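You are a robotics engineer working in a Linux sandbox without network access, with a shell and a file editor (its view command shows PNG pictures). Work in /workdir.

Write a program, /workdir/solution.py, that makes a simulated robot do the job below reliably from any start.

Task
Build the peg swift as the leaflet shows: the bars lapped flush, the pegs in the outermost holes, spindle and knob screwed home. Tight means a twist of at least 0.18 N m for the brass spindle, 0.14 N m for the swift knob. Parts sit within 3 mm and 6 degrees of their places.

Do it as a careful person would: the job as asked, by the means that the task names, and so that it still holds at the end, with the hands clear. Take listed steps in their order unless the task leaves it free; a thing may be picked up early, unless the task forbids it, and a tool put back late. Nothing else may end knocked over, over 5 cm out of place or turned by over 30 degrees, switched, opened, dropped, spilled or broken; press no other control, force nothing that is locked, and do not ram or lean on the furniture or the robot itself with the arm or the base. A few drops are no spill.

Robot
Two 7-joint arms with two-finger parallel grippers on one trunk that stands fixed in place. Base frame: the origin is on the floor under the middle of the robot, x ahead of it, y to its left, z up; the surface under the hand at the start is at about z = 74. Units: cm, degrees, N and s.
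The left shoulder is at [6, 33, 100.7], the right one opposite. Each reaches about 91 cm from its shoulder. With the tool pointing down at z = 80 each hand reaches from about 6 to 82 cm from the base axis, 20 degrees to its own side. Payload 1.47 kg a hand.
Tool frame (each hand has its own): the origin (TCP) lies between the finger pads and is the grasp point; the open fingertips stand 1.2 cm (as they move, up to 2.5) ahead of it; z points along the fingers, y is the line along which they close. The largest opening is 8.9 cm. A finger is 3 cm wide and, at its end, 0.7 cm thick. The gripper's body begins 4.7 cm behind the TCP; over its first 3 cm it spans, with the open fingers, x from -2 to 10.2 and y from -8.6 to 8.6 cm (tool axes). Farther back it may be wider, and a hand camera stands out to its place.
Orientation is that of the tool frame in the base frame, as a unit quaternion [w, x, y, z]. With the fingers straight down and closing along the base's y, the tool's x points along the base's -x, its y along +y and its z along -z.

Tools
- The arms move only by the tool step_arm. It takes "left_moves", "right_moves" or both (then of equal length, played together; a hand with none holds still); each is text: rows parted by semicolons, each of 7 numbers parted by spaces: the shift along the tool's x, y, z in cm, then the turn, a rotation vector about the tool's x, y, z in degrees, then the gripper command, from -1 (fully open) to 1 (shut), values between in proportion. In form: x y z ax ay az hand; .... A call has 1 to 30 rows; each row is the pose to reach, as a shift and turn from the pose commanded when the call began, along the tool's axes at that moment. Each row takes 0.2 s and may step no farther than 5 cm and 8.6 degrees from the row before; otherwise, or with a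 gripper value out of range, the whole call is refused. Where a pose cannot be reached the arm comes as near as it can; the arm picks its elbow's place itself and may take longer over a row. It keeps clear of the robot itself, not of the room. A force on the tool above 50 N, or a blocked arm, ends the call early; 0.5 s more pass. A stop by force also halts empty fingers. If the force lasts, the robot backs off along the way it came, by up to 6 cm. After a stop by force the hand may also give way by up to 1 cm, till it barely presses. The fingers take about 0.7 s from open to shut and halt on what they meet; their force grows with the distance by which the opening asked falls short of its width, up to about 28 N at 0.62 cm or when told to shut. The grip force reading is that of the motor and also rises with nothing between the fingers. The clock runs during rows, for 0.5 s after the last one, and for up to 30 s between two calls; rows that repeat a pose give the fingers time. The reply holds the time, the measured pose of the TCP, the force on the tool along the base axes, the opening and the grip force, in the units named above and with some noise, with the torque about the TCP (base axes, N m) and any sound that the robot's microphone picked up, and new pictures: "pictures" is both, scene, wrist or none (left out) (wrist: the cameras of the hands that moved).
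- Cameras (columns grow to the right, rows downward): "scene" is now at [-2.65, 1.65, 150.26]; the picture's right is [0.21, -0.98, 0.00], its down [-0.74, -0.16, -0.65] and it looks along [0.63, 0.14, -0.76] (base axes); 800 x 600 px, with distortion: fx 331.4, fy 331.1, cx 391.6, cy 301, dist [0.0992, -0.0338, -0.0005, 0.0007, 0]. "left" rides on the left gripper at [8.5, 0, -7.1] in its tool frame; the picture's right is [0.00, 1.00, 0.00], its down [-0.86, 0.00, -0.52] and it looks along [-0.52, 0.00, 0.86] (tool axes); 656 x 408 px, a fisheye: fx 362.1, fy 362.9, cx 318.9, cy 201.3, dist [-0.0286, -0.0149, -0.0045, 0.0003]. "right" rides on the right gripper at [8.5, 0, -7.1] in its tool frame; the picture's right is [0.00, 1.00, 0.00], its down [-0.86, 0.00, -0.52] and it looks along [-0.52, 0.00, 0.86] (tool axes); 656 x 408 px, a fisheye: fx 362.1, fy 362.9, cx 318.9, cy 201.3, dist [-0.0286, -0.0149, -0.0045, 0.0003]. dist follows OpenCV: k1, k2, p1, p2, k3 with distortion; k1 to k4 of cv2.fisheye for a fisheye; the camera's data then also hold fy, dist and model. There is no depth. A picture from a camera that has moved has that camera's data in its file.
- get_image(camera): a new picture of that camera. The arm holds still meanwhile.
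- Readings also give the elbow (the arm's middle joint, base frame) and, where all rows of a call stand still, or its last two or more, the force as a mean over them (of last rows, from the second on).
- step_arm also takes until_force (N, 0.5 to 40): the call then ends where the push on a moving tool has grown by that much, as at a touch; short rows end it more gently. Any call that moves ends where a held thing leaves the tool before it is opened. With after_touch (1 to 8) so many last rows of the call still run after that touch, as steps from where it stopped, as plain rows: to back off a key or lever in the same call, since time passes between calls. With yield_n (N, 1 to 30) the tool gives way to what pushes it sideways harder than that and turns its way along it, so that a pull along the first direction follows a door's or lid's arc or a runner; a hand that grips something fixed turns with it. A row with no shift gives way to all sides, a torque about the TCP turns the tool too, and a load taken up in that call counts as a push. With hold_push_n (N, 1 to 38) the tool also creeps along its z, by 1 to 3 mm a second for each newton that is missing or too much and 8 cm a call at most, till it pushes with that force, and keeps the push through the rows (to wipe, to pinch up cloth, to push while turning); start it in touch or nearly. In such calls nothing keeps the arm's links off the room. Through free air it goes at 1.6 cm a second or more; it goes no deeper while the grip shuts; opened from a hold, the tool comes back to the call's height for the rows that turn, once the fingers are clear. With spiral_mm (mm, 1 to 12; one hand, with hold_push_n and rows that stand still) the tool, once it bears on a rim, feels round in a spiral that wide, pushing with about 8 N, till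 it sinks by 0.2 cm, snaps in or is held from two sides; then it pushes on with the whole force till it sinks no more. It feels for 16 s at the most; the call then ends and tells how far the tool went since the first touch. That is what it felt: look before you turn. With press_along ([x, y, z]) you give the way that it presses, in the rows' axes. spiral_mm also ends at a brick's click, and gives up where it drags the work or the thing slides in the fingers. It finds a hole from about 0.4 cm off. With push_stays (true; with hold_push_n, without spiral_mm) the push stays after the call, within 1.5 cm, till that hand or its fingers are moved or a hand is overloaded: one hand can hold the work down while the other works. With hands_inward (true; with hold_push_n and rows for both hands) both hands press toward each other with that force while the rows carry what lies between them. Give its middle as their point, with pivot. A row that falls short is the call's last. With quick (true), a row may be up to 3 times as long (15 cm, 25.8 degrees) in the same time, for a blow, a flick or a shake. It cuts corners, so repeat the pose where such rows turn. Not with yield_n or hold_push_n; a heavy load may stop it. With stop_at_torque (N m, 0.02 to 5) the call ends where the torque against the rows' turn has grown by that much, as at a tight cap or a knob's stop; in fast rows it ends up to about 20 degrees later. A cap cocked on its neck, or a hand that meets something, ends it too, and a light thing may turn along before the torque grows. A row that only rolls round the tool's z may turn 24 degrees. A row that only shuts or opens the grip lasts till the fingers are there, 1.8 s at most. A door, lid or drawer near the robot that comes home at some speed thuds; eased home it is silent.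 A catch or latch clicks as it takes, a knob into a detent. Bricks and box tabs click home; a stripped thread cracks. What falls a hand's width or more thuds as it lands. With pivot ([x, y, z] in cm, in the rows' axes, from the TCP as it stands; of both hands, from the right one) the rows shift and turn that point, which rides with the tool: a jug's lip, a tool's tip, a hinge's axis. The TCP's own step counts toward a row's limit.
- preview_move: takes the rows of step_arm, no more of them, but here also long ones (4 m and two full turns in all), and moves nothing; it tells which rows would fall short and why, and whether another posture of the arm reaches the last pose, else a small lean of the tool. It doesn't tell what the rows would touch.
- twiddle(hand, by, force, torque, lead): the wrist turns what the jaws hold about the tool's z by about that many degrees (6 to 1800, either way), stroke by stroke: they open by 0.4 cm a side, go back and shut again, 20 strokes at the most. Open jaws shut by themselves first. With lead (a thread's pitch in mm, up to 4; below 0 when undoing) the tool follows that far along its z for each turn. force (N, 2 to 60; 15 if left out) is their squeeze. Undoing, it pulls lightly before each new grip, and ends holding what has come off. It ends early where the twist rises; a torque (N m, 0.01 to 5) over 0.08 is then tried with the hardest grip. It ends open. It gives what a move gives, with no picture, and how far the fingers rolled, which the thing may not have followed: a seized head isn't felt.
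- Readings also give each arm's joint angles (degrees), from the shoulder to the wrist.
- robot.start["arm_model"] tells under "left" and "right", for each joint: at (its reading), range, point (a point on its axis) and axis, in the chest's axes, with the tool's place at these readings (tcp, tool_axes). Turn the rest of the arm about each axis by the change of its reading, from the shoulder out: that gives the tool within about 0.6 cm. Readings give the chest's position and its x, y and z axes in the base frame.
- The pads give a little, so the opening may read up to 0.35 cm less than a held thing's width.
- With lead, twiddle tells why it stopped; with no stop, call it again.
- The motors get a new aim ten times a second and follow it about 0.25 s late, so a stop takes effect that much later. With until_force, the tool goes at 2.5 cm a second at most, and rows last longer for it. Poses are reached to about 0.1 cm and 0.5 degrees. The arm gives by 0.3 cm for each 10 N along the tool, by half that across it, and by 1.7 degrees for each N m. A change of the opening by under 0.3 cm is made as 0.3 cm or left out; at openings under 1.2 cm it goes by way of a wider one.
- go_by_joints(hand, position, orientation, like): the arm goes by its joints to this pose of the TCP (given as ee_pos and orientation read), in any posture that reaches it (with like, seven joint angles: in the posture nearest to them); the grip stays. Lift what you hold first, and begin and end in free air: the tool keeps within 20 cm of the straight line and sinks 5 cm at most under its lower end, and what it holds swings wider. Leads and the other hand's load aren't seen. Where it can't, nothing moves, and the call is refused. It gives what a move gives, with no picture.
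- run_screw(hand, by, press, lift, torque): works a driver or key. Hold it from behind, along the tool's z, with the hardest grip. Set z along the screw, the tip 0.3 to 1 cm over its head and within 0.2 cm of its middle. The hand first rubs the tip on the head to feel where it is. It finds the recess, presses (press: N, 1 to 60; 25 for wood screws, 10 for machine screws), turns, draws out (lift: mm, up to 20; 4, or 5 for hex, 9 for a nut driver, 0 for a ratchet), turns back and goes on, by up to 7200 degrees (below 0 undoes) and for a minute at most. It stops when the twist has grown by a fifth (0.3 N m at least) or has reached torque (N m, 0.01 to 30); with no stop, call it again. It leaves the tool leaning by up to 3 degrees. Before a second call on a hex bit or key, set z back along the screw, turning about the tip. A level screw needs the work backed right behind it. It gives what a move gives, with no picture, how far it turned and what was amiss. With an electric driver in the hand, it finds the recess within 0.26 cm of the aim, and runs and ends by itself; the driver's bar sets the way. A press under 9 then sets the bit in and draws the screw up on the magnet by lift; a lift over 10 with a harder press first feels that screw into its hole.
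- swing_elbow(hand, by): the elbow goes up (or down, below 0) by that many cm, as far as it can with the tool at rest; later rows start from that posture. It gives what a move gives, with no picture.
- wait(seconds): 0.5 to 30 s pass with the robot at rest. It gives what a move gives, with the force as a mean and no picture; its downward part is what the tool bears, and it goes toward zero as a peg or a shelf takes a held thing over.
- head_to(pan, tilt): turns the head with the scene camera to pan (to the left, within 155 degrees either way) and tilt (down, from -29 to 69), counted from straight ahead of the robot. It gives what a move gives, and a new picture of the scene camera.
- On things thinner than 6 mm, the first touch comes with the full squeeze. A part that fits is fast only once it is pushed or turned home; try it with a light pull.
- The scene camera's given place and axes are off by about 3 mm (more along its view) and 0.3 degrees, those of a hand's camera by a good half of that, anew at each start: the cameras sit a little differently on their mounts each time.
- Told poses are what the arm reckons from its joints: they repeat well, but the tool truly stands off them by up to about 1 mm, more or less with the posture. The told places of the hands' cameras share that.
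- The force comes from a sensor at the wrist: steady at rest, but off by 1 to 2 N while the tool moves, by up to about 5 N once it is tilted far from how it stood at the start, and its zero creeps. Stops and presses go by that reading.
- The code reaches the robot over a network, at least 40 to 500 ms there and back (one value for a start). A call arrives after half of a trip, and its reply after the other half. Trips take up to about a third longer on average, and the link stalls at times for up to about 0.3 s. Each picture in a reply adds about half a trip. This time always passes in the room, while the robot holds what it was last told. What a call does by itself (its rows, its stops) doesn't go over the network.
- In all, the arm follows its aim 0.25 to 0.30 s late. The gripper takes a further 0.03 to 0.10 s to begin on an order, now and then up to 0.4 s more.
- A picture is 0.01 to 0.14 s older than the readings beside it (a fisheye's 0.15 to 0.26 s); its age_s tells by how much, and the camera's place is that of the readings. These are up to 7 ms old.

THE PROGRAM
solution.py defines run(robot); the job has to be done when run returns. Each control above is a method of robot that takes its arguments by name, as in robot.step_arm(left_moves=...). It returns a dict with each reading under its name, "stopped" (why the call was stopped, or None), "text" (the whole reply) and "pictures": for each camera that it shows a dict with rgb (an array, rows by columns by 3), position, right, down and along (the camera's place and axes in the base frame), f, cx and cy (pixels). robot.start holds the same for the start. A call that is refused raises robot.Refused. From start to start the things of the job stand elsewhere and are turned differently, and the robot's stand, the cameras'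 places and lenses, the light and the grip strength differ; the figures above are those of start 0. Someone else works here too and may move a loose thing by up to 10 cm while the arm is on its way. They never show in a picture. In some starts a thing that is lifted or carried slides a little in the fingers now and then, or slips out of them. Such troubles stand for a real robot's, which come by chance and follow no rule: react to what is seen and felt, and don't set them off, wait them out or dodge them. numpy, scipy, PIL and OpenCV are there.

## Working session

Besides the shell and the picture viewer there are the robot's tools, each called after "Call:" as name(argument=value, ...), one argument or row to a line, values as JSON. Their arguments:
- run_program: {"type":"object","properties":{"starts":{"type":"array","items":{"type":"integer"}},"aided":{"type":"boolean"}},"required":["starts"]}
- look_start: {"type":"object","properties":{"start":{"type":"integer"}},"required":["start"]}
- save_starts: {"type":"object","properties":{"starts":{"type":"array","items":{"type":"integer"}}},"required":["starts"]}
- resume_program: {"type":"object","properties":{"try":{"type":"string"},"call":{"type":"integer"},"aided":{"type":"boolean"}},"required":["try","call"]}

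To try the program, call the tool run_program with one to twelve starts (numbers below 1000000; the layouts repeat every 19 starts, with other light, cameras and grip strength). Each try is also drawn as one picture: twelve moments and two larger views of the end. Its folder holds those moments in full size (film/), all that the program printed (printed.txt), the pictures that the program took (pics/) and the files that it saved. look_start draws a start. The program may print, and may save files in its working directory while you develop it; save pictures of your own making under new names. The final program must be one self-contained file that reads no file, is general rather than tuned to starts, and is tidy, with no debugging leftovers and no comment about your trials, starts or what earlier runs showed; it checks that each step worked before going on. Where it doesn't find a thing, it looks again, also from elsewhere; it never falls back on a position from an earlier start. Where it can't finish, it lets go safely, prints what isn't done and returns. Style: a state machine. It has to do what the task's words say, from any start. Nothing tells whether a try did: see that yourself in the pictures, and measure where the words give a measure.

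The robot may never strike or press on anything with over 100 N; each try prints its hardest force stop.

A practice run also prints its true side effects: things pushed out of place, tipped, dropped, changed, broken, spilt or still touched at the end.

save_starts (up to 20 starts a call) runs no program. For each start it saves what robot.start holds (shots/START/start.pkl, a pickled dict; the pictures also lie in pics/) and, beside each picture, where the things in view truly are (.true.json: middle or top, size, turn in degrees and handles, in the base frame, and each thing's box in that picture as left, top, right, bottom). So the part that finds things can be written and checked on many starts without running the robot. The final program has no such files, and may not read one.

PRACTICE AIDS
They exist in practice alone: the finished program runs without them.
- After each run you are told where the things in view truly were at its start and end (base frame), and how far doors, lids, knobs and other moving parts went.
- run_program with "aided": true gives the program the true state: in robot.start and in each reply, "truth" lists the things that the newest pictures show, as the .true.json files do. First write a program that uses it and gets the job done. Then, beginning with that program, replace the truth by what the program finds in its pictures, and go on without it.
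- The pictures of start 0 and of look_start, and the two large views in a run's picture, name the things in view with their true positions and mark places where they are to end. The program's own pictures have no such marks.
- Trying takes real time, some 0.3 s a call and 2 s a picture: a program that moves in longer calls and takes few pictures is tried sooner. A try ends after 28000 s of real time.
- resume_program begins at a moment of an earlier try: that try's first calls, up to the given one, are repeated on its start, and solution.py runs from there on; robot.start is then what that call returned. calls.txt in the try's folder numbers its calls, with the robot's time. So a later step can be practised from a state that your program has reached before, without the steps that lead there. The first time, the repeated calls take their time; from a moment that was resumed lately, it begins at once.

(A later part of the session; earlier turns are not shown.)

View /workdir/runs/038_start51/film.png

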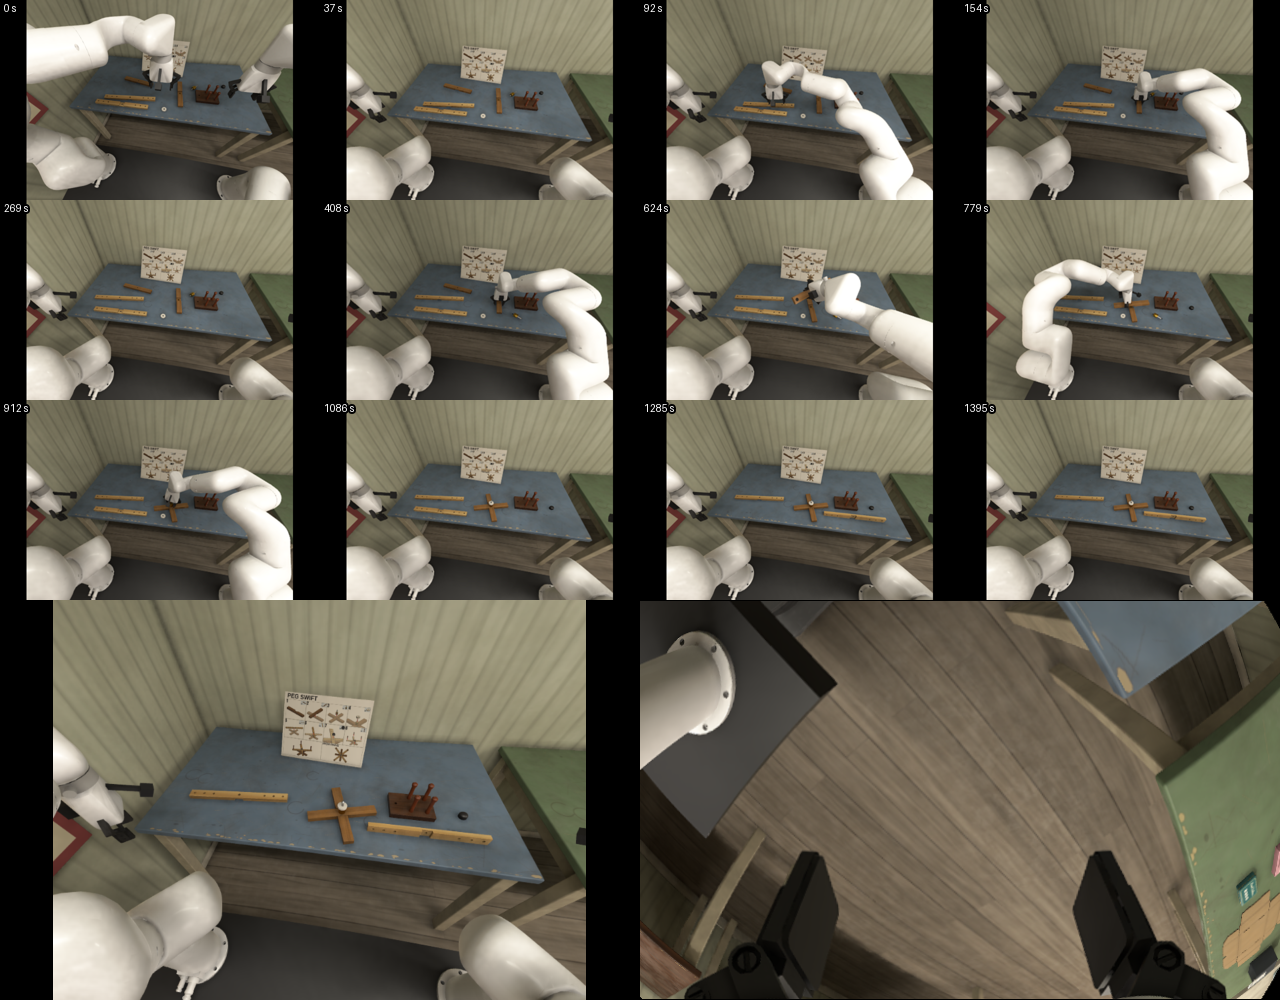

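```bash
cd /workdir; grep -v -e "fit bars" -e " roll " runs/038_start51/verbose.txt | cut -c1-200 | sed -n '1,60p'; echo ....; grep -v -e "fit bars" -e " roll " runs/038_start51/verbose.txt | cut -c1-200 | tail -50
```

```text
== CALIBRATE at call 2
   [3] survey t 7 cpu 5 missing []
   [8] feel right True tcp [ 48.05 -23.96  76.53]
   [8] touch_table 74.07
   [12] survey t 31 cpu 9 missing []
   [17] fit mount share 0.72 -> [48.39 38.1  73.99] -269.9 
   [31] fit mount share 0.74 -> [48.28 38.19 73.94] 90.0 
Done: finding the table and setting up the cameras.
== LOWER_FOOT at call 40
   [41] survey t 99 cpu 14 missing []
   [45] fit locate share 0.78 -> [66.98 -7.07 76.22] -176.9 
   [49] feel right False tcp [62.55 -7.32 76.73]
   [52] grip lower foot right at [66.98 -7.07 76.22] yaw -177 z [ 0. -0. -1.] open 4.00 held [ 4.4  -0.    0.53] goal (array([ 49.08,  -1.07, 100.59]), array([ 0.  , -0.71, -0.71]))
   [55] fit in_hand share 0.79 -> [ 49.19  -0.95 104.56] -135.2 moved [0.18 0.02 0.02] [-0.16 -0.05  0.29]
While laying down the lower foot: the left hand can't reach [ 50.  34. 107.].
   [65] feel right True tcp [62.62 -7.27 76.74] load z 2.18
== LOWER_FOOT at call 70
   [77] fit STRAY share 0.97 -> [66.72 -7.02 73.87] -177.1 up [-0.   -0.02  1.  ]
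   [77] fit STRAY share 0.80 -> [66.72 -7.07 76.22] 2.9 up [ 0.    0.02 -1.  ]
   [77] fit STRAY share 0.38 -> [68.06 -7.7  76.27] -177.1 up [-0.    1.    0.09]
   [77] fit STRAY share 0.38 -> [66.01 -5.46 76.46] -177.1 up [-0.   -1.   -0.09]
   [81] survey t 218 cpu 52 missing []
   [85] fit locate share 0.99 -> [55.58 33.65 74.06] -265.2 
   [85] fit locate share 0.46 -> [47.96 38.12 74.06] -268.6 
   [93] feel left False tcp [55.95 29.28 76.81]
   [95] grip upper arm left at [55.58 33.65 74.06] yaw -265 z [-0. -0. -1.] open 3.59 held [-4.4   0.    2.72] goal (array([62.  , 44.  , 74.07]), array([0., 0., 1.]))
   [96] fit has_shifted share 0.79 -> [55.54 33.74 74.03] -265.3 
   [99] fit in_hand share 0.90 -> [61.93 44.08 78.14] -264.9 moved [-0.1   0.03  0.02] [ 0.04 -0.38 -0.13]
   [102] feel left True tcp [62.44 39.55 76.72] load z -0.03
== LOWER_FOOT at call 107
   [108] survey t 269 cpu 58 missing []
   [112] fit locate share 0.65 -> [ 74.7  -18.77  75.36] -44.7 
   [120] feel right False tcp [ 75.15 -18.43  77.7 ]
   [122] grip spindle right at [ 74.7  -18.77  75.36] yaw -225 z [ 0.19 -0.51 -0.84] open 2.92 held [-1.23 -0.06  2.02] goal (array([ 52.  , -20.  ,  75.55]), array([-1.,  0.,  0.]))
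   [125] fit in_hand share 0.95 -> [ 51.92 -20.03  79.62] -118.8 moved [ 0.09  0.09 -0.05] [ 0.02  0.6  -0.6 ]
   [132] feel right True tcp [ 52.03 -20.06  77.62] load z 1.31
== LOWER_FOOT at call 137
   [138] survey t 333 cpu 67 missing []
   [142] fit locate share 0.83 -> [ 80.41 -43.94  74.07] 1.5 
   [150] feel right False tcp [ 80.06 -43.91  77.17]
   [152] grip knob right at [ 80.41 -43.94  74.07] yaw -179 z [ 0.25  0.01 -0.97] open 3.15 held [-0.46  0.    3.05] goal (array([ 64.  , -48.  ,  74.07]), array([0., 0., 1.]))
   [155] fit in_hand share 0.86 -> [ 64.11 -48.02  77.98] -178.4 moved [ 0.01 -0.01  0.04] [-0.01 -0.31 -0.03]
   [161] feel right True tcp [ 63.63 -48.03  77.09] load z -0.03
== LOWER_FOOT at call 166
   [167] survey t 386 cpu 72 missing []
   [171] fit locate share 0.94 -> [66.74 -7.07 74.04] 2.9 
   [177] feel right False tcp [62.32 -7.29 76.67]
   [179] grip lower foot right at [66.74 -7.07 74.04] yaw -177 z [ 0.  0. -1.] open 4.00 held [4.4  0.   2.68] goal (array([58.  , -1.  , 74.07]), array([0., 0., 1.]))
   [180] fit has_shifted share 0.67 -> [66.79 -7.07 74.15] 2.9 
   [183] fit in_hand share 0.82 -> [59.2  -5.96 77.4 ] 15.2 moved [-0.01  0.01  0.14] [-0.03  0.1  -0.15]
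   [191] feel right True tcp [53.8  -2.11 76.68] load z -0.21
   [194] fit is_seated share 0.94 -> [58.04 -1.01 73.91] 14.6 
   [194] is_seated lower foot True rise -0.15
Done: laying down the lower foot.
== UPPER_FOOT at call 197
   [198] survey t 441 cpu 77 missing []
   [202] fit locate share 0.75 -> [75.99 31.46 76.22] -102.1 
   [207] feel left False tcp [75.08 27.17 76.79]
   [210] grip upper foot left at [75.99 31.46 76.22] yaw -102 z [ 0. -0. -1.] open 4.00 held [ 4.4  -0.    0.53] goal (array([ 46.92,   1.07, 100.59]), array([ 0.  ,  0.71, -0.71]))
   [213] fit in_hand share 0.50 -> [ 46.79   1.3  104.85] -135.0 moved [-0.07  0.06 -0.11] [-0.03 -0.16  0.07]
....
   [427] fit is_seated share 0.83 -> [58.29 -0.77 77.61] -0.5 
   [427] is_seated spindle True rise -0.11
Done: screwing the spindle home.
== WASHER at call 430
   [431] survey t 1031 cpu 191 missing []
   [435] fit locate share 0.98 -> [48.72  4.56 74.07] 0.0 
   [439] feel right False tcp [48.67  4.6  76.77]
   [441] grip washer right at [48.72  4.56 74.07] yaw -140 z [-0.  0. -1.] open 3.81 held [ 0.   -0.    2.71] goal (array([58.31, -0.78, 79.24]), array([0., 0., 1.]))
   [444] fit in_hand share 0.95 -> [54.39 -4.11 84.99] -140.4 moved [-0.02  0.01  0.12] [ 0.02  1.33 -0.  ]
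   [450] feel right True tcp [58.44 -0.63 81.98] load z 5.09
   [453] fit is_seated share 0.91 -> [58.35 -0.75 79.18] -140.0 
   [453] is_seated washer True rise -0.05
Done: putting on the washer.
== LOWER_ARM at call 456
   [457] survey t 1087 cpu 196 missing []
   [461] fit locate share 0.83 -> [48.27 38.31 75.87] -89.9 
   [469] feel left False tcp [48.3  33.98 76.83]
   [471] grip lower arm left at [48.27 38.31 75.87] yaw -90 z [-0.  0. -1.] open 3.59 held [ 4.4  -0.    0.94] goal (array([ 47.11,   0.89, 100.33]), array([ 0.  ,  0.71, -0.71]))
   [474] fit in_hand share 0.74 -> [ 47.53   0.44 103.72] -134.9 moved [-0.04  0.05  0.81] [ 0.14 -4.43  0.04]
   [489] fit in_hand share 0.70 -> [ 51.69 -31.98  79.95] 89.6 moved [-0.01  0.02 -0.11] [-0.01 -0.08  0.24]
   [492] feel right True tcp [ 52.72 -27.53  78.76] load z 1.89
   [457] DROPPED upset lower arm edge True
   [504] fit STRAY share 0.36 -> [ 51.89 -26.19  77.51] -269.9 up [-0.01 -0.12  0.99]
   [504] fit STRAY share 0.34 -> [ 51.69 -26.66  79.45] -90.0 up [ 0.    0.12 -0.99]
   [504] fit STRAY share 0.89 -> [ 51.72 -31.33  75.75] 90.4 up [-0.03  1.   -0.05]
   [504] fit STRAY share 0.96 -> [ 53.53 -31.36  75.66] 90.3 up [-0.03 -1.    0.05]
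   [508] survey t 1232 cpu 247 missing []
While putting on the lower arm: there is no way to take the lower arm.
== LOWER_ARM at call 508
   [515] fit STRAY share 0.32 -> [ 53.47 -38.12  76.4 ] -268.8 up [0.26 0.26 0.93]
   [515] fit STRAY share 0.34 -> [ 51.83 -25.23  78.11] -89.0 up [-0.28 -0.1  -0.95]
   [515] fit STRAY share 0.91 -> [ 51.59 -31.85  75.86] 90.2 up [-0.01  0.99 -0.15]
   [515] fit STRAY share 1.00 -> [ 53.38 -31.81  75.6 ] 90.2 up [-0.01 -0.99  0.15]
   [519] survey t 1285 cpu 293 missing []
While putting on the lower arm: there is no way to take the lower arm.
== LOWER_ARM at call 519
   [526] fit STRAY share 0.35 -> [ 51.69 -25.59  76.51] -269.0 up [-0.29  0.08  0.95]
   [526] fit STRAY share 0.35 -> [ 51.86 -25.42  78.18] -89.5 up [-0.27 -0.11 -0.96]
   [526] fit STRAY share 0.90 -> [ 51.62 -31.33  75.8 ] 90.5 up [-0.03  0.99 -0.12]
   [526] fit STRAY share 0.99 -> [ 53.41 -31.7   75.63] 90.2 up [-0.01 -0.99  0.14]
   [530] survey t 1338 cpu 337 missing []
While putting on the lower arm: there is no way to take the lower arm.
== LOWER_ARM at call 530
   [537] fit STRAY share 0.34 -> [ 51.68 -25.59  76.51] -269.2 up [-0.28  0.1   0.95]
   [537] fit STRAY share 0.33 -> [ 51.9  -25.31  78.21] -89.7 up [-0.27 -0.13 -0.95]
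   [537] fit STRAY share 0.92 -> [ 51.61 -31.72  75.84] 90.2 up [-0.01  0.99 -0.14]
   [537] fit STRAY share 1.00 -> [ 53.4  -31.68  75.59] 90.2 up [-0.01 -0.99  0.14]
   [541] survey t 1390 cpu 382 missing []
While putting on the lower arm: there is no way to take the lower arm.
Not done: putting on the lower arm; lapping the upper arm over it; starting the knob on its thread; screwing the knob home; setting the pegs in the outermost holes; turning the arms as the leaflet sho
```

```bash
cd /workdir && cat dev/ov.py dev/env.py dev/t_case.py; python dev/ov.py r038_start51 537 539 c=2 z=1
```

```text
"""ov.py RUN [n n ...|who=substr] : overlays of the fits"""
import sys,pickle,glob,cv2,numpy as np
sys.path.insert(0,'/workdir/dev')
from cam import mont
def load(run): return pickle.load(open(sorted(glob.glob('/workdir/runs/'+run+'*/dev.pkl'),key=len)[0],'rb'))
def img(p): return cv2.imdecode(np.frombuffer(p['data']['rgb'],np.uint8),1)[...,::-1]
def tile(D,p,sel=None,crop=(656,408),scale=1):
    im=(255*(img(p)/255)**.75).astype(np.uint8); fs={}
    for f in D['fits']:
        if f['n']==p['n'] and (not sel or sel in f['who']) and (f['who'] not in fs or f['share']>fs[f['who']]['share']): fs[f['who']]=f
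    c=np.median(np.concatenate([f['uv'][f['ok']] for f in fs.values()]),0) if fs and any(f['ok'].any() for f in fs.values()) else np.array(im.shape[1::-1])/2
    x0=int(np.clip(c[0]-crop[0]/2,0,im.shape[1]-crop[0])); y0=int(np.clip(c[1]-crop[1]/2,0,im.shape[0]-crop[1]))
    im=cv2.resize(im[y0:y0+crop[1],x0:x0+crop[0]],None,fx=scale,fy=scale,interpolation=cv2.INTER_CUBIC)
    for k,f in enumerate(fs.values()):
        for q,ok in zip(f['uv'],f['ok']): cv2.circle(im,tuple(np.round(((q-(x0,y0)+.5)*scale-.5)*16).astype(int).tolist()),10,[(0,255,0),(0,255,255),(255,0,255)][k%3] if ok else (255,0,0),-1,cv2.LINE_AA,4)
    return im,'%d %s '%(p['n'],p['who'])+' '.join('%.2f'%f['share'] for f in fs.values())
if __name__=='__main__':
    a=dict(x.split('=') for x in sys.argv[1:] if '=' in x); ims=[];lab=[];D=None
    for x in sys.argv[1:]:
        if '=' in x: continue
        if x.startswith('r'): D=load(x[1:]); continue
        for p in D['pics']:
            if str(p['n'])==x or p['who']==x:
                z=float(a.get('z',1)); crop=(int(656/z),int(408/z)) if p['name']!='scene' or z>1 else (800,600)
                if 'w' in a: crop=(int(int(a['w'])/z),)*2
                i,l=tile(D,p,a.get('fit'),crop,z); ims.append(i); lab.append(l)
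    mont(ims,int(a.get('c',3)),'/tmp/a.png',lab)
import glob,pickle,json,types,sys,os,time
import numpy as np
np.set_printoptions(precision=2,suppress=True,linewidth=170)
_src=''.join(open(f).read() for f in sorted(glob.glob('/workdir/dev/src/*.py')))
open('/tmp/_all.py','w').write(_src)
exec(compile(_src,'/tmp/_all.py','exec'))
sys.path.insert(0,'/workdir/dev')
from cam import mont,save
MOUNT8={'left':np.array([0.182,-0.008,-0.072,-0.088,0.112,-0.005]),'right':np.array([0.206,-0.115,0.433,-0.266,-0.156,-0.173])}
def snapload(path,mount=None,fingers=True):
    P,h=pickle.load(open(path,'rb'))
    pic=Picture(P)
    if h is None: return pic
    if mount is None: mount=h.get('mount')
    if mount is not None: pic.remount(mount)
    pic.tool=Pose(h['tcp'],h['tool']); pic.opening=h['opening']
    if fingers: pic=pic.without([pic.tool.to_parent(corners(b)) for b in finger_boxes(h['opening'])])
    return pic
def u8(pic,flip=False):
    i=np.clip(pic.rgb,0,255).astype(np.uint8); return i[::-1,::-1].copy() if flip else i
def draw(pic,items,scale=1,crop=None,gamma=.75):
    im=(255*(np.clip(pic.rgb,0,255)/255)**gamma).astype(np.uint8)
    im[pic.clear==0]=(im[pic.clear==0]*.6+(40,0,40)).astype(np.uint8)
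    uv=np.concatenate([pic.project(placed(o,p,pic.camera.at)[:,0] if callable(o) else p.to_parent(o)) for o,p in items])
    x0=y0=0
    if crop:
        c=np.median(uv,0); x0=int(np.clip(c[0]-crop[0]/2,0,im.shape[1]-crop[0])); y0=int(np.clip(c[1]-crop[1]/2,0,im.shape[0]-crop[1])); im=im[y0:y0+crop[1],x0:x0+crop[0]]
    im=cv2.resize(im,None,fx=scale,fy=scale,interpolation=cv2.INTER_CUBIC)
    for p,ok in zip(uv,pic.shows(uv)):
        cv2.circle(im,tuple(np.round(((p-(x0,y0)+.5)*scale-.5)*16).astype(int).tolist()),12,(0,255,0) if ok else (255,0,0),-1,cv2.LINE_AA,4)
    return im
def scene(i): return snapload(f'/workdir/runs/{"006" if i<10 else "007"}_start{i}/s1.pkl')
def startof(i): return pickle.load(open(f'/workdir/shots/{i}/start.pkl','rb'))
def overlay(pic,b,scale=2):
    im=(255*(np.clip(pic.rgb,0,255)/255)**.75).astype(np.uint8); im=cv2.resize(im,None,fx=scale,fy=scale,interpolation=cv2.INTER_CUBIC); al=[]
    for t in b.known():
        uv=(pic.project(t.points)+.5)*scale-.5; al.append(uv)
        cv2.polylines(im,[cv2.convexHull((uv*8).astype(np.int32))],True,(255,0,0) if 'lower' in t.name else (0,255,0),1,cv2.LINE_AA,3)
    al=np.concatenate(al); lo=np.maximum(al.min(0)-20,0).astype(int); hi=(al.max(0)+20).astype(int)
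    return im[max(lo[1],hi[1]-200*scale):hi[1],lo[0]:hi[0]]
_RUNS={}
def run_(r):
    if r not in _RUNS: _RUNS[r]=pickle.load(open(sorted(glob.glob('/workdir/runs/'+r+'*/dev.pkl'),key=len)[0],'rb'))
    return _RUNS[r]
def bench_of(s):
    b=Bench(s['table_z']); b.table_edges=s['edges']; b.planned_site=s['site'] and Pose(*s['site'])
    for t,(p,built) in zip(b.things,s['things']): t.pose,t.built=p and Pose(*p),built
    for t,(p,a) in zip(b.things,s.get('more',())): t.last_pose,t.astray=p and Pose(*p),a
    b.rack_yaw=s.get('rack_yaw')
    return b
def shot(r,n):
    """picture, bench before it"""
    p=[q for q in run_(r)['pics'] if q['n']==n][0]; d=dict(p['data']); d['rgb']=cv2.imdecode(np.frombuffer(d['rgb'],np.uint8),1)[...,::-1].copy()
    pic=Picture(d); s=p['state']; b=bench_of(s); pic.raw=d['rgb']
    if p['name']=='scene': pic.camera=pic.told.shifted(s['offset'])
    else:
        if p['mount'] is not None: pic.remount(p['mount'])
        tool=Pose(*p['tool']); pic=pic.without([tool.to_parent(corners(x)) for x in finger_boxes(p['opening'])]); pic.tool=tool; pic.opening=p['opening']
        if s['load']: pic.thing=b.things[s['load'][0]]; pic.held=Pose(*s['load'][1])
    pic.who=p['who']; pic.tag=p['tag']; pic.number=n
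    return pic,b
def shots(r,who): return [q['n'] for q in run_(r)['pics'] if q['who']==who]
def dimfit(items,model,d0,sd,reaches=(6,4,2,2,2)):
    """items: (pictures, pose, spread of x y z yaw); model(eye,d,d0) keeps its sample count for a given eye and d0"""
    d=np.array(d0,float); nd=len(d); v=np.r_[d,np.zeros(4*len(items))]; v0=v.copy(); sp=np.r_[sd,np.concatenate([i[2] for i in items])]
    po=lambda v,k:items[k][1].shifted(v[nd+4*k:nd+4*k+3]).turned(v[nd+4*k+3])
    for r in reaches:
        E=[]
        for k,(pics,_,_) in enumerate(items):
            for p in pics:
                eye=po(v,k).to_local(p.camera.at); S=model(eye,v[:nd],d0); W=placed(lambda e:S.copy(),po(v,k),p.camera.at)
                n,pts,px,nr=find_edges(p,W,r); idx=[int(np.argmin(np.abs(W[:,0]-q).sum(1))) for q in pts]; E.append((k,p,eye,idx,px,nr,n))
        def ms(v): return [((p.project(po(v,k).to_parent(model(eye,v[:nd],d0)[idx,0]))-px)*nr).sum(1) for k,p,eye,idx,px,nr,n in E]
        def c(v):
            m=np.concatenate(ms(v)); s=.25*r; return np.r_[np.sign(m)*s*np.sqrt(np.log1p((m/s)**2)),.5*(v-v0)/sp]
        v=optimize.least_squares(c,v,x_scale=sp,max_nfev=20).x
    print('dims',np.round(v[:nd],3).tolist()); print('shares',np.array([(np.abs(m)<1).sum()/e[-1] for m,e in zip(ms(v),E)])); print(v[nd:].reshape(-1,4).T)
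    return v[:nd],[po(v,k) for k in range(len(items))]
def fitpose(r,n,who):
    f=max([f for f in run_(r)['fits'] if f['n']==n and who in f['who']],key=lambda f:f['share']); return Pose(*f['pose'])
def gather(R,name,tags):
    """(kind, run, n, pic, pose) of a thing: lying, shut, held (first look), built"""
    out=[]
    for r in R:
        fresh=False
        for q in run_(r)['pics']:
            if q['name']=='scene' or q['who'] not in('take','check_load','built_in','screw_home'): continue
            p,b=shot(r,q['n']); n=q['n']
            if q['who']=='take' and not hasattr(p,'thing'):
                po=fitpose(r,n,'locate'); t=min(b.known(),key=lambda t:np.linalg.norm(t.pose.at-po.at))
                if name in t.name and max(f['share'] for f in run_(r)['fits'] if f['n']==n)>.4: out.append(('lying',r,n,p,po))
            elif hasattr(p,'thing'):
                if name in p.thing.name and (q['who']=='take' or fresh): out.append(('shut' if q['who']=='take' else 'held',r,n,p,p.tool@p.held))
                fresh=q['who']=='take'
            elif q['tag'] in tags and any(f['n']==n and 'rise_of' in f['who'] for f in run_(r)['fits']): out.append((q['who'],r,n,p,fitpose(r,n,'rise_of')))
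    return out
exec(open('/workdir/dev/t_drag.py').read().split("if __name__=='__main__':\n    for r")[0])
def case(c):
    r,n,i,kind,po=pickle.load(open('/tmp/stray_%s.pkl'%c,'rb')); b,P=from_run(r,n,i)
    th={'washer':b.washer,'spindle':b.spindle,'peg':[p for p in b.pegs if not p.built][0]}.get(kind,b.knob); th.pose=Pose(*po); th.astray=True; b.settle(th)
    return b,P,th
if __name__=='__main__':
  ims=[]
  for c in sys.argv[1:]:
    b,P,th=case(c); im=np.full((290,600,3),255,np.uint8); f=plot(im,b,(170,170,170)); cv2.circle(im,tuple(f(th.pose.at).astype(int).tolist()),3,(255,0,0),-1)
    im[::2,::2][np.abs(b.depth_on_table(np.stack(np.meshgrid(112-np.arange(0,290,2)/3.6,90-np.arange(0,600,2)/3.6,indexing='ij'),-1)))<.3]=0
    print('--',c); recover(b,P,th); plot(im,b,(0,0,255)); ims.append(im[:,150:550])
    ob=b.obstacles(th)
    print([(t.hand.name[0],round(wrap((th.pose@t.grasp.tool).yaw)),round(tilt(th.pose@t.grasp.tool)),j[4:].round().tolist()) for t,j in itertools.islice(P.takes(th,ob,True,P.hands),4)])
  mont(ims,3,'/tmp/a.png',sys.argv[1:])
```

View /tmp/a.png

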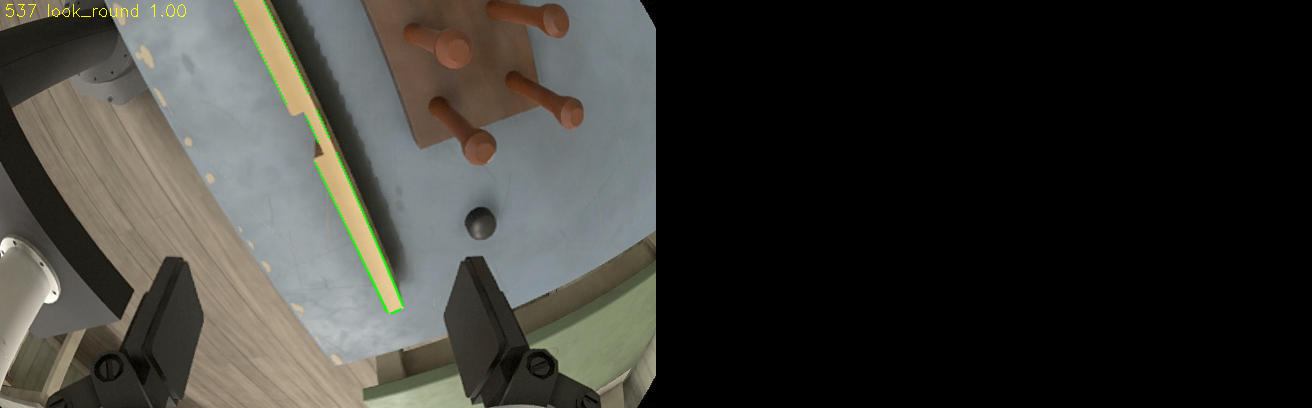

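```bash
cd /workdir && cat dev/t_drag.py | head -60; cat dev/t_edge.py
```

```text
exec(open('/workdir/dev/t_plan.py').read().split("if __name__")[0])
def from_run(r,n,i):
    b=bench_of(run_(r)['states'][n][1]); rig=Rig(types.SimpleNamespace(start=startof(i))); return b,Planner(b,[Hand(rig,'left'),Hand(rig,'right')])
def recover(b,P,th,verbose=True):
    log=[]
    for k in range(8):
        t0=time.time()
        def aside(x):
            t=P.aside(x)
            if t and t.sequel: log.append('HANDOVER'); x.pose=t.goal; t=t.sequel
            if t: log.append('ASIDE %s up%.0f %.0fs'%(desc(x,t),t.goal.axes[2,2],time.time()-t0)); x.pose=Pose.level(at_height(t.goal.at,b.table_z),t.goal.yaw) if isinstance(x.shape,Bar) else t.goal; b.settle(x)
            return t is not None
        def drag():
            m=P.best_drag(th)
            for _ in range(50) if m else ():
                b.move_top_bars(m[0]/50,m[1]/50)
                if spatial.KDTree(np.concatenate([x.points for x in b.feet])).query(th.points)[0].min()<.4: th.pose=th.pose.shifted(m[0]/50)
            if m: log.append('DRAG %s %d serves %s %.0fs'%(m[0][:2],m[1],P.site_serves(),time.time()-t0))
            return m is not None
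        if th in b.pegs:
            with b.supposing():
                b.turn_rotor(-min((h-PEGGING_BEARING+30)%360-30 for h in b.free_holes())); hind=P.to_swift(th) is None
            if hind and aside(th) or drag(): continue
            b.turn_rotor(-min((h-PEGGING_BEARING+30)%360-30 for h in b.free_holes()))
            t=P.to_swift(th)
            if not t: continue
        else:
            if any(map(aside,P.out_of_reach()+P.crowding(th))) or drag(): continue
            t=P.to_swift(th)
            if t is None and aside(th): continue
        log.append('OK '+desc(th,t) if t else 'FAIL %.0fs'%(time.time()-t0)); break
    else: log.append('FAIL loop')
    if verbose: print('\n'.join(log))
    return log
if __name__=='__main__':
    for r,i,name in (('032_start13',13,'washer'),('032_start15',15,'knob')):
        b,P=from_run(r,max(run_(r)['states']),i); th=getattr(b,name)
        if name=='knob': th.pose=Pose(np.array([50.41,1.25,b.table_z]))@Knob.on_head
        recover(b,P,th)
"""random bars on edge, planner only"""
exec(open('/workdir/dev/t_drag.py').read().split("if __name__=='__main__':\n    for r")[0])
R=[('036_start%d'%i,i%19) for i in range(38,50)]
rng=np.random.default_rng(int(sys.argv[1])); N=int(sys.argv[2])
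b,P=from_run('036_start40',144,2); th=b.lower_foot; th.pose=Pose.level((56.56,5.69,b.table_z),0)@LOWER_FOOT.on_edge[1]; recover(b,P,th)
for k in range(N):
    st=['LOWER_FOOT','UPPER_FOOT','LOWER_ARM','UPPER_ARM'][k%4]
    while True:
        r,i=R[rng.integers(len(R))]; ns=[n for n,(s,_) in run_(r)['states'].items() if s==st]
        if ns: break
    n=ns[-1]; b,P=from_run(r,n,i); _RUNS[r]['pics']=None
    th=getattr(b,st.lower())
    if th.pose is None: continue
    if not b.swift: b.planned_site=P.choose_site()
    tree=spatial.KDTree(b.obstacles(th)); old=th.pose.at
    while True:
        c=b.site.at; c=c+(old-c)*rng.random()+rng.normal(0,4,3)
        th.pose=Pose.level(at_height(c,b.table_z),rng.uniform(0,360))@(th.shape.on_back if len(sys.argv)>3 else th.shape.on_edge[1])
        if tree.query(th.points)[0].min()>.8 and b.depth_on_table(th.points).min()>-2: break
    th.astray=True; at=th.pose.at; t0=time.time(); d=flat_distance(at,b.site.at)
    log=recover(b,P,th,False)
    print(k,st,r,at[:2].round(),'r%.0f'%d,' | '.join(l[:28] for l in log),'%.0fs'%(time.time()-t0),flush=True)
```

```bash
cd /workdir && for r in 50 52 53; do echo "=== $r"; grep -e "^While" -e STRAY -e DROPPED -e "^==" -e "grip .*\(foot\|arm\)" -e "feel.*load" -e SOUND -e STOP runs/038_start$r/verbose.txt | cut -c1-170; done | head -230
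```

```text
=== 50
== CALIBRATE at call 2
== LOWER_FOOT at call 40
   [59] grip lower foot right at [71.54  1.54 76.19] yaw -97 z [ 0.    0.01 -1.  ] open 4.00 held [ 8.   -0.    0.53] goal (array([ 49.08,  -1.07, 100.55]), array([ 0.  ,
While laying down the lower foot: the left hand can't reach [ 53.  37. 107.].
   [70] feel right True tcp [70.53 -6.4  76.71] load z 2.32
== LOWER_FOOT at call 75
   [82] fit STRAY share 1.00 -> [71.64  1.71 74.01] -96.5 up [0.   0.02 1.  ]
   [82] fit STRAY share 0.80 -> [71.58  1.55 76.35] 83.6 up [-0.01 -0.02 -1.  ]
   [82] fit STRAY share 0.45 -> [72.15  3.78 76.73] -96.5 up [-0.01  1.    0.09]
   [82] fit STRAY share 0.51 -> [69.49  1.89 74.12] -96.4 up [-0.   -1.    0.04]
   [107] feel right True tcp [ 53.66 -21.92  76.71] load z 1.39
== LOWER_FOOT at call 112
   [134] feel left True tcp [64.11 17.96 76.8 ] load z -0.01
== LOWER_FOOT at call 139
   [152] grip lower foot left at [71.56  1.74 74.03] yaw 84 z [-0. -0. -1.] open 4.00 held [4.4  0.   2.68] goal (array([52.  , -7.  , 74.03]), array([0., 0., 1.]))
   [163] feel left True tcp [55.17 -3.92 76.73] load z -0.00
== UPPER_FOOT at call 169
   [184] grip upper foot left at [72.21 33.03 76.18] yaw -247 z [-0.01 -0.01 -1.  ] open 4.00 held [4.4  0.   0.53] goal (array([ 46.92,   1.07, 100.55]), array([ 0.  ,  
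   [212] feel right True tcp [ 54.9  -28.74  78.86] load z 2.05
   [170] DROPPED upset upper foot edge True
   [224] fit STRAY share 0.41 -> [ 50.44 -31.96  74.28] -135.0 up [-0.01 -0.01  1.  ]
   [224] fit STRAY share 0.25 -> [ 50.51 -32.21  77.8 ] 43.9 up [-0.06 -0.07 -1.  ]
   [224] fit STRAY share 0.90 -> [ 52.97 -32.32  75.97] -135.0 up [-0.  1. -0.]
   [224] fit STRAY share 0.99 -> [ 51.31 -30.66  75.96] -135.0 up [-0. -1.  0.]
   [242] grip upper foot right at [ 51.33 -30.73  75.97] yaw -135 z [ 0. -0. -1.] open 2.01 held [ 4.4  -1.18  3.1 ] goal (array([ 54.5 , -34.51,  75.56]), array([ 0.  , 
   [250] feel right True tcp [ 50.57 -36.82  80.05] load z 2.99
While lapping the upper foot over it: something lies under the upper foot.
   [259] feel right True tcp [ 48.99 -34.69  79.05] load z 2.00
== UPPER_FOOT at call 264
   [271] fit STRAY share 0.42 -> [ 50.37 -32.03  74.52] -135.4 up [-0.   -0.13  0.99]
   [271] fit STRAY share 0.39 -> [ 50.3  -32.    77.72] 44.5 up [-0.   -0.21 -0.98]
   [271] fit STRAY share 0.89 -> [ 52.98 -32.4   76.  ] -135.4 up [ 0.  1. -0.]
   [271] fit STRAY share 0.96 -> [ 51.34 -30.73  76.01] -135.4 up [ 0. -1.  0.]
   [289] grip upper foot right at [ 51.42 -30.71  76.01] yaw -136 z [-0. -0. -1.] open 2.01 held [ 4.4  -1.18  3.1 ] goal (array([ 52.5 , -38.51,  75.56]), array([ 0.  , 
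   [295] feel right True tcp [ 48.59 -40.83  78.58] load z 1.49
== UPPER_FOOT at call 300
   [307] fit STRAY share 0.96 -> [ 52.01 -38.08  74.  ] -135.4 up [-0.   -0.03  1.  ]
   [307] fit STRAY share 0.80 -> [ 52.07 -38.14  76.34] 44.6 up [-0.    0.04 -1.  ]
   [307] fit STRAY share 0.55 -> [ 53.19 -39.58  78.16] -135.4 up [-0.    0.98 -0.18]
   [307] fit STRAY share 0.55 -> [ 52.3  -37.21  77.71] -135.3 up [-0.   -0.98  0.18]
   [321] grip upper foot right at [ 52.07 -38.17  74.01] yaw -135 z [-0.  0. -1.] open 4.00 held [4.4  0.   2.68] goal (array([52.05, -6.97, 74.03]), array([0., 0., 1.]))
   [332] feel right True tcp [48.81 -3.75 77.53] load z 0.82
   [335] feel right True tcp [48.86 -3.8  76.65] load z -0.06
== SPINDLE at call 341
   [360] feel right True tcp [ 51.7  -24.06  76.8 ] load z 1.36
== SPINDLE at call 365
   [388] feel right True tcp [50.39 -7.02 79.21] load z 4.16
== TIGHTEN_SPINDLE at call 394
== WASHER at call 453
   [472] feel left True tcp [52.47 -7.03 81.98] load z 5.22
== LOWER_ARM at call 478
   [493] grip lower arm left at [45.75 32.2  75.83] yaw -268 z [-0.  0. -1.] open 3.60 held [4.4  0.   0.94] goal (array([ 47.11,   0.89, 100.29]), array([ 0.  ,  0.71, -
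   [519] feel right True tcp [43.38 25.65 78.38] load z 1.57
   [479] DROPPED upset lower arm back True
   [531] fit STRAY share 0.86 -> [44.12 30.   73.98] -269.2 up [-0.    0.06  1.  ]
   [531] fit STRAY share 0.99 -> [44.22 30.   75.78] -89.2 up [-0.   -0.05 -1.  ]
   [531] fit STRAY share 0.57 -> [43.73 19.37 75.65] -268.5 up [0.01 0.88 0.47]
   [531] fit STRAY share 0.52 -> [45.34 17.08 76.37] -89.0 up [ 0.   -0.88 -0.48]
   [549] grip lower arm left at [44.24 30.07 75.81] yaw -269 z [-0.05 -0.   -1.  ] open 3.64 held [4.4  0.   0.94] goal (array([ 47.11,   0.89, 100.29]), array([ 0.  ,  0
   [574] feel right True tcp [43.51 25.63 78.29] load z 1.52
== LOWER_ARM at call 579
   [586] fit STRAY share 0.99 -> [44.21 29.88 73.97] -269.3 up [-0.    0.04  1.  ]
   [586] fit STRAY share 0.87 -> [44.29 29.87 75.79] -89.4 up [ 0.   -0.05 -1.  ]
   [586] fit STRAY share 0.44 -> [43.95 20.16 76.92] 90.7 up [-0.    0.92  0.38]
   [586] fit STRAY share 0.50 -> [45.23 20.72 75.95] -87.9 up [ 0.02 -0.86 -0.51]
   [602] grip lower arm left at [44.25 29.86 74.03] yaw -270 z [ 0. -0. -1.] open 3.60 held [4.4  0.   2.72] goal (array([52.39, -6.94, 80.23]), array([0., 0., 1.]))
   [611] feel left True tcp [54.02 -2.72 84.81] load z 8.09
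   [614] feel left True tcp [54.04 -2.74 82.91] load z 6.22
== UPPER_ARM at call 620
   [631] grip upper arm left at [53.19 39.03 75.83] yaw -88 z [ 0.  0. -1.] open 3.60 held [ 4.4  -0.    0.94] goal (array([ 47.11,   0.89, 100.29]), array([ 0.  ,  0.71,
   [662] feel right True tcp [ 57.52 -44.46  78.26] load z 1.46
   [621] DROPPED upset upper arm back True
   [674] fit STRAY share 0.81 -> [ 61.75 -43.75  74.01] -180.7 up [-0.    0.01  1.  ]
   [674] fit STRAY share 0.90 -> [ 61.76 -43.73  75.82] -0.7 up [-0.   -0.01 -1.  ]
   [674] fit STRAY share 0.50 -> [ 60.3  -44.94  76.75] -0.7 up [-0.    0.89 -0.46]
   [674] fit STRAY share 0.32 -> [ 63.91 -43.04  75.37] 177.7 up [ 0.08 -0.9  -0.42]
   [692] grip upper arm right at [ 61.81 -43.8   75.82] yaw -181 z [-0.   -0.01 -1.  ] open 3.60 held [4.4  0.   0.94] goal (array([ 47.11,  -0.89, 100.29]), array([ 0.  
   [720] feel left True tcp [52.65 31.12 78.08] load z 1.55
== UPPER_ARM at call 725
   [732] fit STRAY share 0.99 -> [56.21 33.9  73.99] 45.2 up [ 0.   -0.01  1.  ]
   [732] fit STRAY share 0.90 -> [56.19 33.89 75.81] -134.8 up [ 0.  0. -1.]
   [732] fit STRAY share 0.54 -> [57.57 35.66 77.18] 45.3 up [0.   0.98 0.18]
   [732] fit STRAY share 0.53 -> [57.15 32.7  77.49] 45.3 up [ 0.   -0.98 -0.17]
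   [750] grip upper arm left at [56.19 33.95 74.02] yaw -135 z [ 0.  0. -1.] open 3.60 held [4.4  0.   2.72] goal (array([52.46, -6.98, 80.23]), array([0., 0., 1.]))
   [762] feel left True tcp [48.33 -5.45 82.94] load z 6.15
== KNOB at call 768
=== 52
== CALIBRATE at call 2
== LOWER_FOOT at call 40
   [55] grip lower foot right at [74.36 -5.23 76.22] yaw -151 z [ 0. -0. -1.] open 4.00 held [ 8.   -0.    0.53] goal (array([ 49.08,  -1.07, 100.57]), array([ 0.  , -0.7
While laying down the lower foot: the left hand can't reach [ 53.  37. 107.].
   [68] feel right True tcp [67.29 -9.03 76.75] load z 2.35
== LOWER_FOOT at call 73
   [80] fit STRAY share 0.93 -> [74.25 -5.32 74.05] -151.4 up [-0.   -0.01  1.  ]
   [80] fit STRAY share 0.81 -> [74.25 -5.33 76.39] 28.6 up [-0.  0. -1.]
   [80] fit STRAY share 0.56 -> [75.01 -6.54 74.23] -151.4 up [-0.    0.93  0.38]
   [80] fit STRAY share 0.45 -> [75.12 -4.   76.8 ] -151.4 up [-0.   -0.97  0.26]
   [94] grip upper arm left at [60.76 30.88 74.05] yaw -265 z [ 0. -0. -1.] open 3.61 held [-4.4   0.    2.72] goal (array([60.  , 46.  , 74.05]), array([0., 0., 1.]))
   [97] STOP stopped in row 5 (left hand): the held thing left the tool; the commanded pose is now the measured one
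While laying down the lower foot: the upper arm has slipped out.
== LOWER_FOOT at call 101
   [108] fit STRAY share 1.00 -> [61.2  31.34 74.01] -265.3 up [-0.    0.04  1.  ]
   [108] fit STRAY share 0.92 -> [61.28 31.36 75.82] -85.3 up [-0.   -0.05 -1.  ]
   [108] fit STRAY share 0.64 -> [60.52 46.09 85.11] 94.7 up [-0.    1.    0.04]
   [108] fit STRAY share 0.63 -> [62.32 40.76 82.12] 94.8 up [-0.01 -0.98 -0.18]
   [126] grip upper arm left at [61.29 31.36 74.06] yaw -265 z [-0.  0. -1.] open 3.61 held [-4.4   0.    2.72] goal (array([62.  , 46.  , 74.05]), array([0., 0., 1.]))
   [137] feel left True tcp [62.37 41.67 76.83] load z 0.04
== LOWER_FOOT at call 142
   [162] feel left True tcp [53.95 27.91 76.82] load z -0.01
== LOWER_FOOT at call 167
   [187] feel right True tcp [ 66.25 -38.28  76.81] load z 1.49
== LOWER_FOOT at call 192
   [209] grip lower foot right at [74.23 -5.33 74.05] yaw -152 z [ 0.  0. -1.] open 4.00 held [6.   0.   2.68] goal (array([58.  ,  0.5 , 74.05]), array([0., 0., 1.]))
   [221] feel right True tcp [52.22 -0.97 76.69] load z -0.04
== UPPER_FOOT at call 227
   [242] grip upper foot left at [74.92 26.62 76.2 ] yaw -103 z [-0. -0. -1.] open 4.00 held [ 4.4  -0.    0.53] goal (array([ 46.92,   1.07, 100.57]), array([ 0.  ,  0.7
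   [244] STOP stopped in row 4 (left hand): the held thing left the tool; the commanded pose is now the measured one
While lapping the upper foot over it: the upper foot has slipped out.
== UPPER_FOOT at call 248
   [255] fit STRAY share 1.00 -> [74.51 26.49 74.04] -105.7 up [ 0.   -0.05  1.  ]
   [255] fit STRAY share 0.85 -> [74.55 26.15 76.42] 74.3 up [-0.02  0.05 -1.  ]
   [255] fit STRAY share 0.47 -> [74.92 26.64 74.44] -105.6 up [ 0.01  1.   -0.04]
   [255] fit STRAY share 0.49 -> [74.27 26.15 74.8 ] -105.7 up [ 0.01 -1.   -0.04]
   [273] grip upper foot left at [74.62 26.47 74.05] yaw -106 z [-0.  0. -1.] open 4.00 held [4.4  0.   2.68] goal (array([57.95,  0.52, 74.05]), array([0., 0., 1.]))
   [282] feel left True tcp [56.92  4.95 76.74] load z -0.04
== SPINDLE at call 288
   [308] feel right True tcp [56.03  0.54 79.21] load z 4.15
== TIGHTEN_SPINDLE at call 314
== WASHER at call 371
   [394] feel right True tcp [58.35  0.55 82.02] load z 5.23
== LOWER_ARM at call 400
   [415] grip lower arm left at [45.08 23.3  75.85] yaw 89 z [ 0.  0. -1.] open 3.61 held [4.4  0.   0.94] goal (array([ 47.11,   0.89, 100.31]), array([ 0.  ,  0.71, -0.
   [443] feel right True tcp [ 63.89 -42.83  78.78] load z 2.08
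   [401] DROPPED upset lower arm edge True
   [455] fit STRAY share 0.33 -> [ 61.83 -47.54  75.19] -119.9 up [ 0.   -0.11  0.99]
   [455] fit STRAY share 0.25 -> [ 62.04 -47.43  76.67] 60.0 up [ 0.03  0.28 -0.96]
   [455] fit STRAY share 0.86 -> [ 62.58 -46.91  75.75] -120.1 up [-0.    1.   -0.01]
   [455] fit STRAY share 0.93 -> [ 60.73 -46.49  75.76] -120.1 up [-0.01 -1.    0.01]
   [471] grip lower arm right at [ 59.86 -47.91  75.77] yaw 60 z [ 0.02 -0.01 -1.  ] open 1.80 held [-4.4   0.91  2.9 ] goal (array([ 64.56, -48.32,  75.43]), array([ 0. 
   [477] feel right True tcp [ 61.48 -51.67  78.14] load z 1.42
== LOWER_ARM at call 482
   [489] fit STRAY share 0.90 -> [ 64.97 -46.38  74.02] -119.6 up [ 0.   -0.12  0.99]
   [489] fit STRAY share 0.85 -> [ 65.2  -46.44  75.81] 60.4 up [ 0.01  0.13 -0.99]
   [489] fit STRAY share 0.45 -> [ 69.3  -43.97  82.02] -119.6 up [-0.   1.  -0.1]
   [489] fit STRAY share 0.45 -> [ 65.69 -46.66  81.83] -119.6 up [-0.  -1.   0.1]
   [505] grip lower arm right at [ 65.17 -46.46  74.06] yaw -119 z [ 0. -0. -1.] open 3.61 held [4.4  0.   2.72] goal (array([58.32,  0.46, 80.25]), array([0., 0., 1.]))
   [518] feel right True tcp [54.23  2.05 82.89] load z 6.23
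== UPPER_ARM at call 524
   [540] grip upper arm left at [61.99 46.08 75.84] yaw -85 z [ 0.   -0.01 -1.  ] open 3.61 held [ 4.4  -0.    0.94] goal (array([ 47.11,   0.89, 100.31]), array([ 0.  , 
   [563] feel right True tcp [ 60.31 -48.45  78.1 ] load z 1.45
   [525] DROPPED upset upper arm back True
   [575] fit STRAY share 0.89 -> [ 63.77 -46.06  74.05] -150.1 up [-0.    0.02  1.  ]
   [575] fit STRAY share 0.98 -> [ 63.77 -46.03  75.86] 29.9 up [-0.   -0.01 -1.  ]
   [575] fit STRAY share 0.49 -> [ 66.39 -46.16  77.46] -150.1 up [-0.    0.97 -0.24]
   [575] fit STRAY share 0.49 -> [ 65.52 -44.64  77.02] -150.1 up [-0.   -0.97  0.24]
   [593] grip upper arm right at [ 63.79 -45.97  75.87] yaw -150 z [ 0.01 -0.02 -1.  ] open 3.61 held [4.4  0.   0.94] goal (array([ 47.11,  -0.89, 100.31]), array([ 0.  
   [616] feel left True tcp [57.63 39.43 78.39] load z 1.54
== UPPER_ARM at call 621
   [628] fit STRAY share 0.88 -> [62.19 39.91 74.01] 15.3 up [-0.   -0.01  1.  ]
   [628] fit STRAY share 0.79 -> [62.18 39.93 75.82] -164.7 up [-0.    0.01 -1.  ]
   [628] fit STRAY share 0.50 -> [64.29 40.99 76.52] 15.3 up [-0.    0.98  0.2 ]
   [628] fit STRAY share 0.52 -> [62.6  38.68 76.89] 15.3 up [-0.   -0.98 -0.2 ]
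   [642] grip upper arm left at [62.2  39.95 74.06] yaw -165 z [ 0.  0. -1.] open 3.61 held [4.4  0.   2.72] goal (array([58.38,  0.52, 80.25]), array([0., 0., 1.]))
   [653] feel left True tcp [59.89  4.73 82.87] load z 6.09
== KNOB at call 659
=== 53
== CALIBRATE at call 2
== LOWER_FOOT at call 40
   [51] grip lower foot left at [74.29 10.37 76.19] yaw -178 z [ 0.  0. -1.] open 4.00 held [ 4.4  -0.    0.53] goal (array([ 46.92,   1.07, 100.55]), array([ 0.  ,  0.71
   [81] feel right True tcp [ 51.23 -38.66  78.95] load z 2.17
   [41] DROPPED upset lower foot edge True
   [93] fit STRAY share 0.27 -> [ 55.32 -41.39  75.78] -225.0 up [-0.   -0.01  1.  ]
   [93] fit STRAY share 0.34 -> [ 55.71 -41.5   78.81] -45.0 up [-0.    0.03 -1.  ]
   [93] fit STRAY share 0.85 -> [ 53.88 -43.02  76.08] 135.0 up [ 0.  1. -0.]
   [93] fit STRAY share 0.92 -> [ 55.54 -41.35  76.07] 135.0 up [ 0. -1.  0.]
   [108] grip upper arm left at [55.03 29.46 74.05] yaw 90 z [ 0.    0.01 -1.  ] open 3.60 held [-4.4   0.    2.72] goal (array([60.  , 52.  , 74.03]), array([0., 0., 1.]
   [117] feel left True tcp [58.92 47.8  76.81] load z 0.07
== LOWER_FOOT at call 122
   [129] fit STRAY share 0.39 -> [ 55.33 -41.52  75.75] -225.2 up [0.01 0.05 1.  ]
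   [129] fit STRAY share 0.37 -> [ 55.42 -41.45  78.1 ] -45.2 up [ 0.01 -0.05 -1.  ]
   [129] fit STRAY share 0.85 -> [ 53.9  -43.    76.09] 134.9 up [ 0.  1. -0.]
   [129] fit STRAY share 0.94 -> [ 55.56 -41.34  76.08] 134.9 up [ 0. -1.  0.]
   [144] grip lower foot right at [ 55.61 -41.42  76.09] yaw -225 z [-0. -0. -1.] open 2.00 held [-4.4  -1.18  3.1 ] goal (array([ 55.64, -42.62,  75.56]), array([ 0.  , 
   [153] feel right True tcp [ 59.99 -43.92  78.61] load z 1.54
== LOWER_FOOT at call 158
   [165] fit STRAY share 0.93 -> [ 55.62 -42.19  74.01] -210.4 up [ 0.   -0.02  1.  ]
   [165] fit STRAY share 0.74 -> [ 55.59 -42.23  76.36] -30.4 up [ 0.    0.02 -1.  ]
   [165] fit STRAY share 0.23 -> [ 54.66 -43.19  75.32] 152.7 up [-0.05  1.    0.02]
   [165] fit STRAY share 0.38 -> [ 56.1  -40.53  74.8 ] 149.5 up [-0.   -0.99  0.14]
   [191] feel right True tcp [ 66.   -12.    77.07] load z 1.42
== LOWER_FOOT at call 196
   [207] grip lower foot right at [ 55.65 -42.23  74.03] yaw -211 z [ 0.  0. -1.] open 4.00 held [4.4  0.   2.68] goal (array([53.5 ,  5.  , 74.03]), array([0., 0., 1.]))
   [219] feel right True tcp [51.24  1.   76.86] load z -0.02
== UPPER_FOOT at call 225
   [236] grip upper foot left at [64.96 37.05 76.19] yaw -105 z [ 0.   -0.01 -1.  ] open 4.00 held [ 4.4  -0.    0.53] goal (array([ 46.92,   1.07, 100.55]), array([ 0.  
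   [264] feel right True tcp [ 51.19 -38.65  79.05] load z 2.13
   [226] DROPPED upset upper foot edge True
   [276] fit STRAY share 0.25 -> [ 53.27 -42.58  76.16] -225.1 up [0.   0.15 0.99]
   [276] fit STRAY share 0.41 -> [ 54.92 -40.85  77.94] -45.1 up [ 0.   -0.22 -0.98]
   [276] fit STRAY share 0.87 -> [ 53.34 -42.45  76.01] 134.9 up [ 0.  1. -0.]
   [276] fit STRAY share 0.96 -> [ 55.   -40.79  76.01] 134.9 up [ 0. -1.  0.]
   [294] grip upper foot right at [ 55.05 -40.83  76.03] yaw -225 z [-0. -0. -1.] open 2.00 held [-4.4  -1.18  3.1 ] goal (array([ 53.64, -42.62,  75.56]), array([ 0.  , 
   [300] feel right True tcp [ 58.03 -43.91  78.56] load z 1.48
== UPPER_FOOT at call 305
   [312] fit STRAY share 0.87 -> [ 53.82 -42.03  74.01] -210.9 up [ 0.   -0.01  1.  ]
   [312] fit STRAY share 0.48 -> [ 54.15 -41.68  77.43] -30.9 up [ 0.   -0.58 -0.82]
   [312] fit STRAY share 0.39 -> [ 53.4  -42.62  76.3 ] 149.1 up [-0.    0.99  0.11]
   [312] fit STRAY share 0.54 -> [ 54.65 -40.69  77.44] 149.2 up [ 0.   -0.97 -0.23]
While lapping the upper foot over it: the fingers met something at the upper foot.
== UPPER_FOOT at call 332
   [347] grip upper foot right at [ 56.57 -48.05  74.03] yaw -211 z [-0. -0. -1.] open 4.00 held [4.4  0.   2.68] goal (array([53.54,  4.94, 74.03]), array([0., 0., 1.]))
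   [357] feel right True tcp [49.7   7.14 77.48] load z 0.66
   [360] feel right True tcp [49.73  7.12 76.75] load z -0.05
== SPINDLE at call 366
While standing the spindle in the feet: there is no way to take the spindle.
== SPINDLE at call 374
   [395] feel left True tcp [ 65.94 -11.87  77.13] load z 1.55
== SPINDLE at call 400
   [423] feel right True tcp [51.91  4.93 79.25] load z 4.19
== TIGHTEN_SPINDLE at call 429
== WASHER at call 486
   [510] feel right True tcp [53.69  4.91 81.95] load z 5.18
== LOWER_ARM at call 516
   [531] grip lower arm left at [47.2  34.7  75.84] yaw -263 z [ 0. -0. -1.] open 3.60 held [4.4  0.   0.94] goal (array([ 47.11,   0.89, 100.29]), array([ 0.  ,  0.71, -
   [558] feel right True tcp [ 61.42 -41.29  78.29] load z 1.52
   [517] DROPPED upset lower arm back True
   [570] fit STRAY share 0.78 -> [ 57.78 -44.01  74.04] -134.3 up [ 0.   -0.05  1.  ]
   [570] fit STRAY share 0.87 -> [ 57.83 -44.08  75.84] 45.7 up [-0.    0.04 -1.  ]
   [570] fit STRAY share 0.51 -> [ 58.96 -45.11  73.95] -134.3 up [0.01 0.99 0.16]
```

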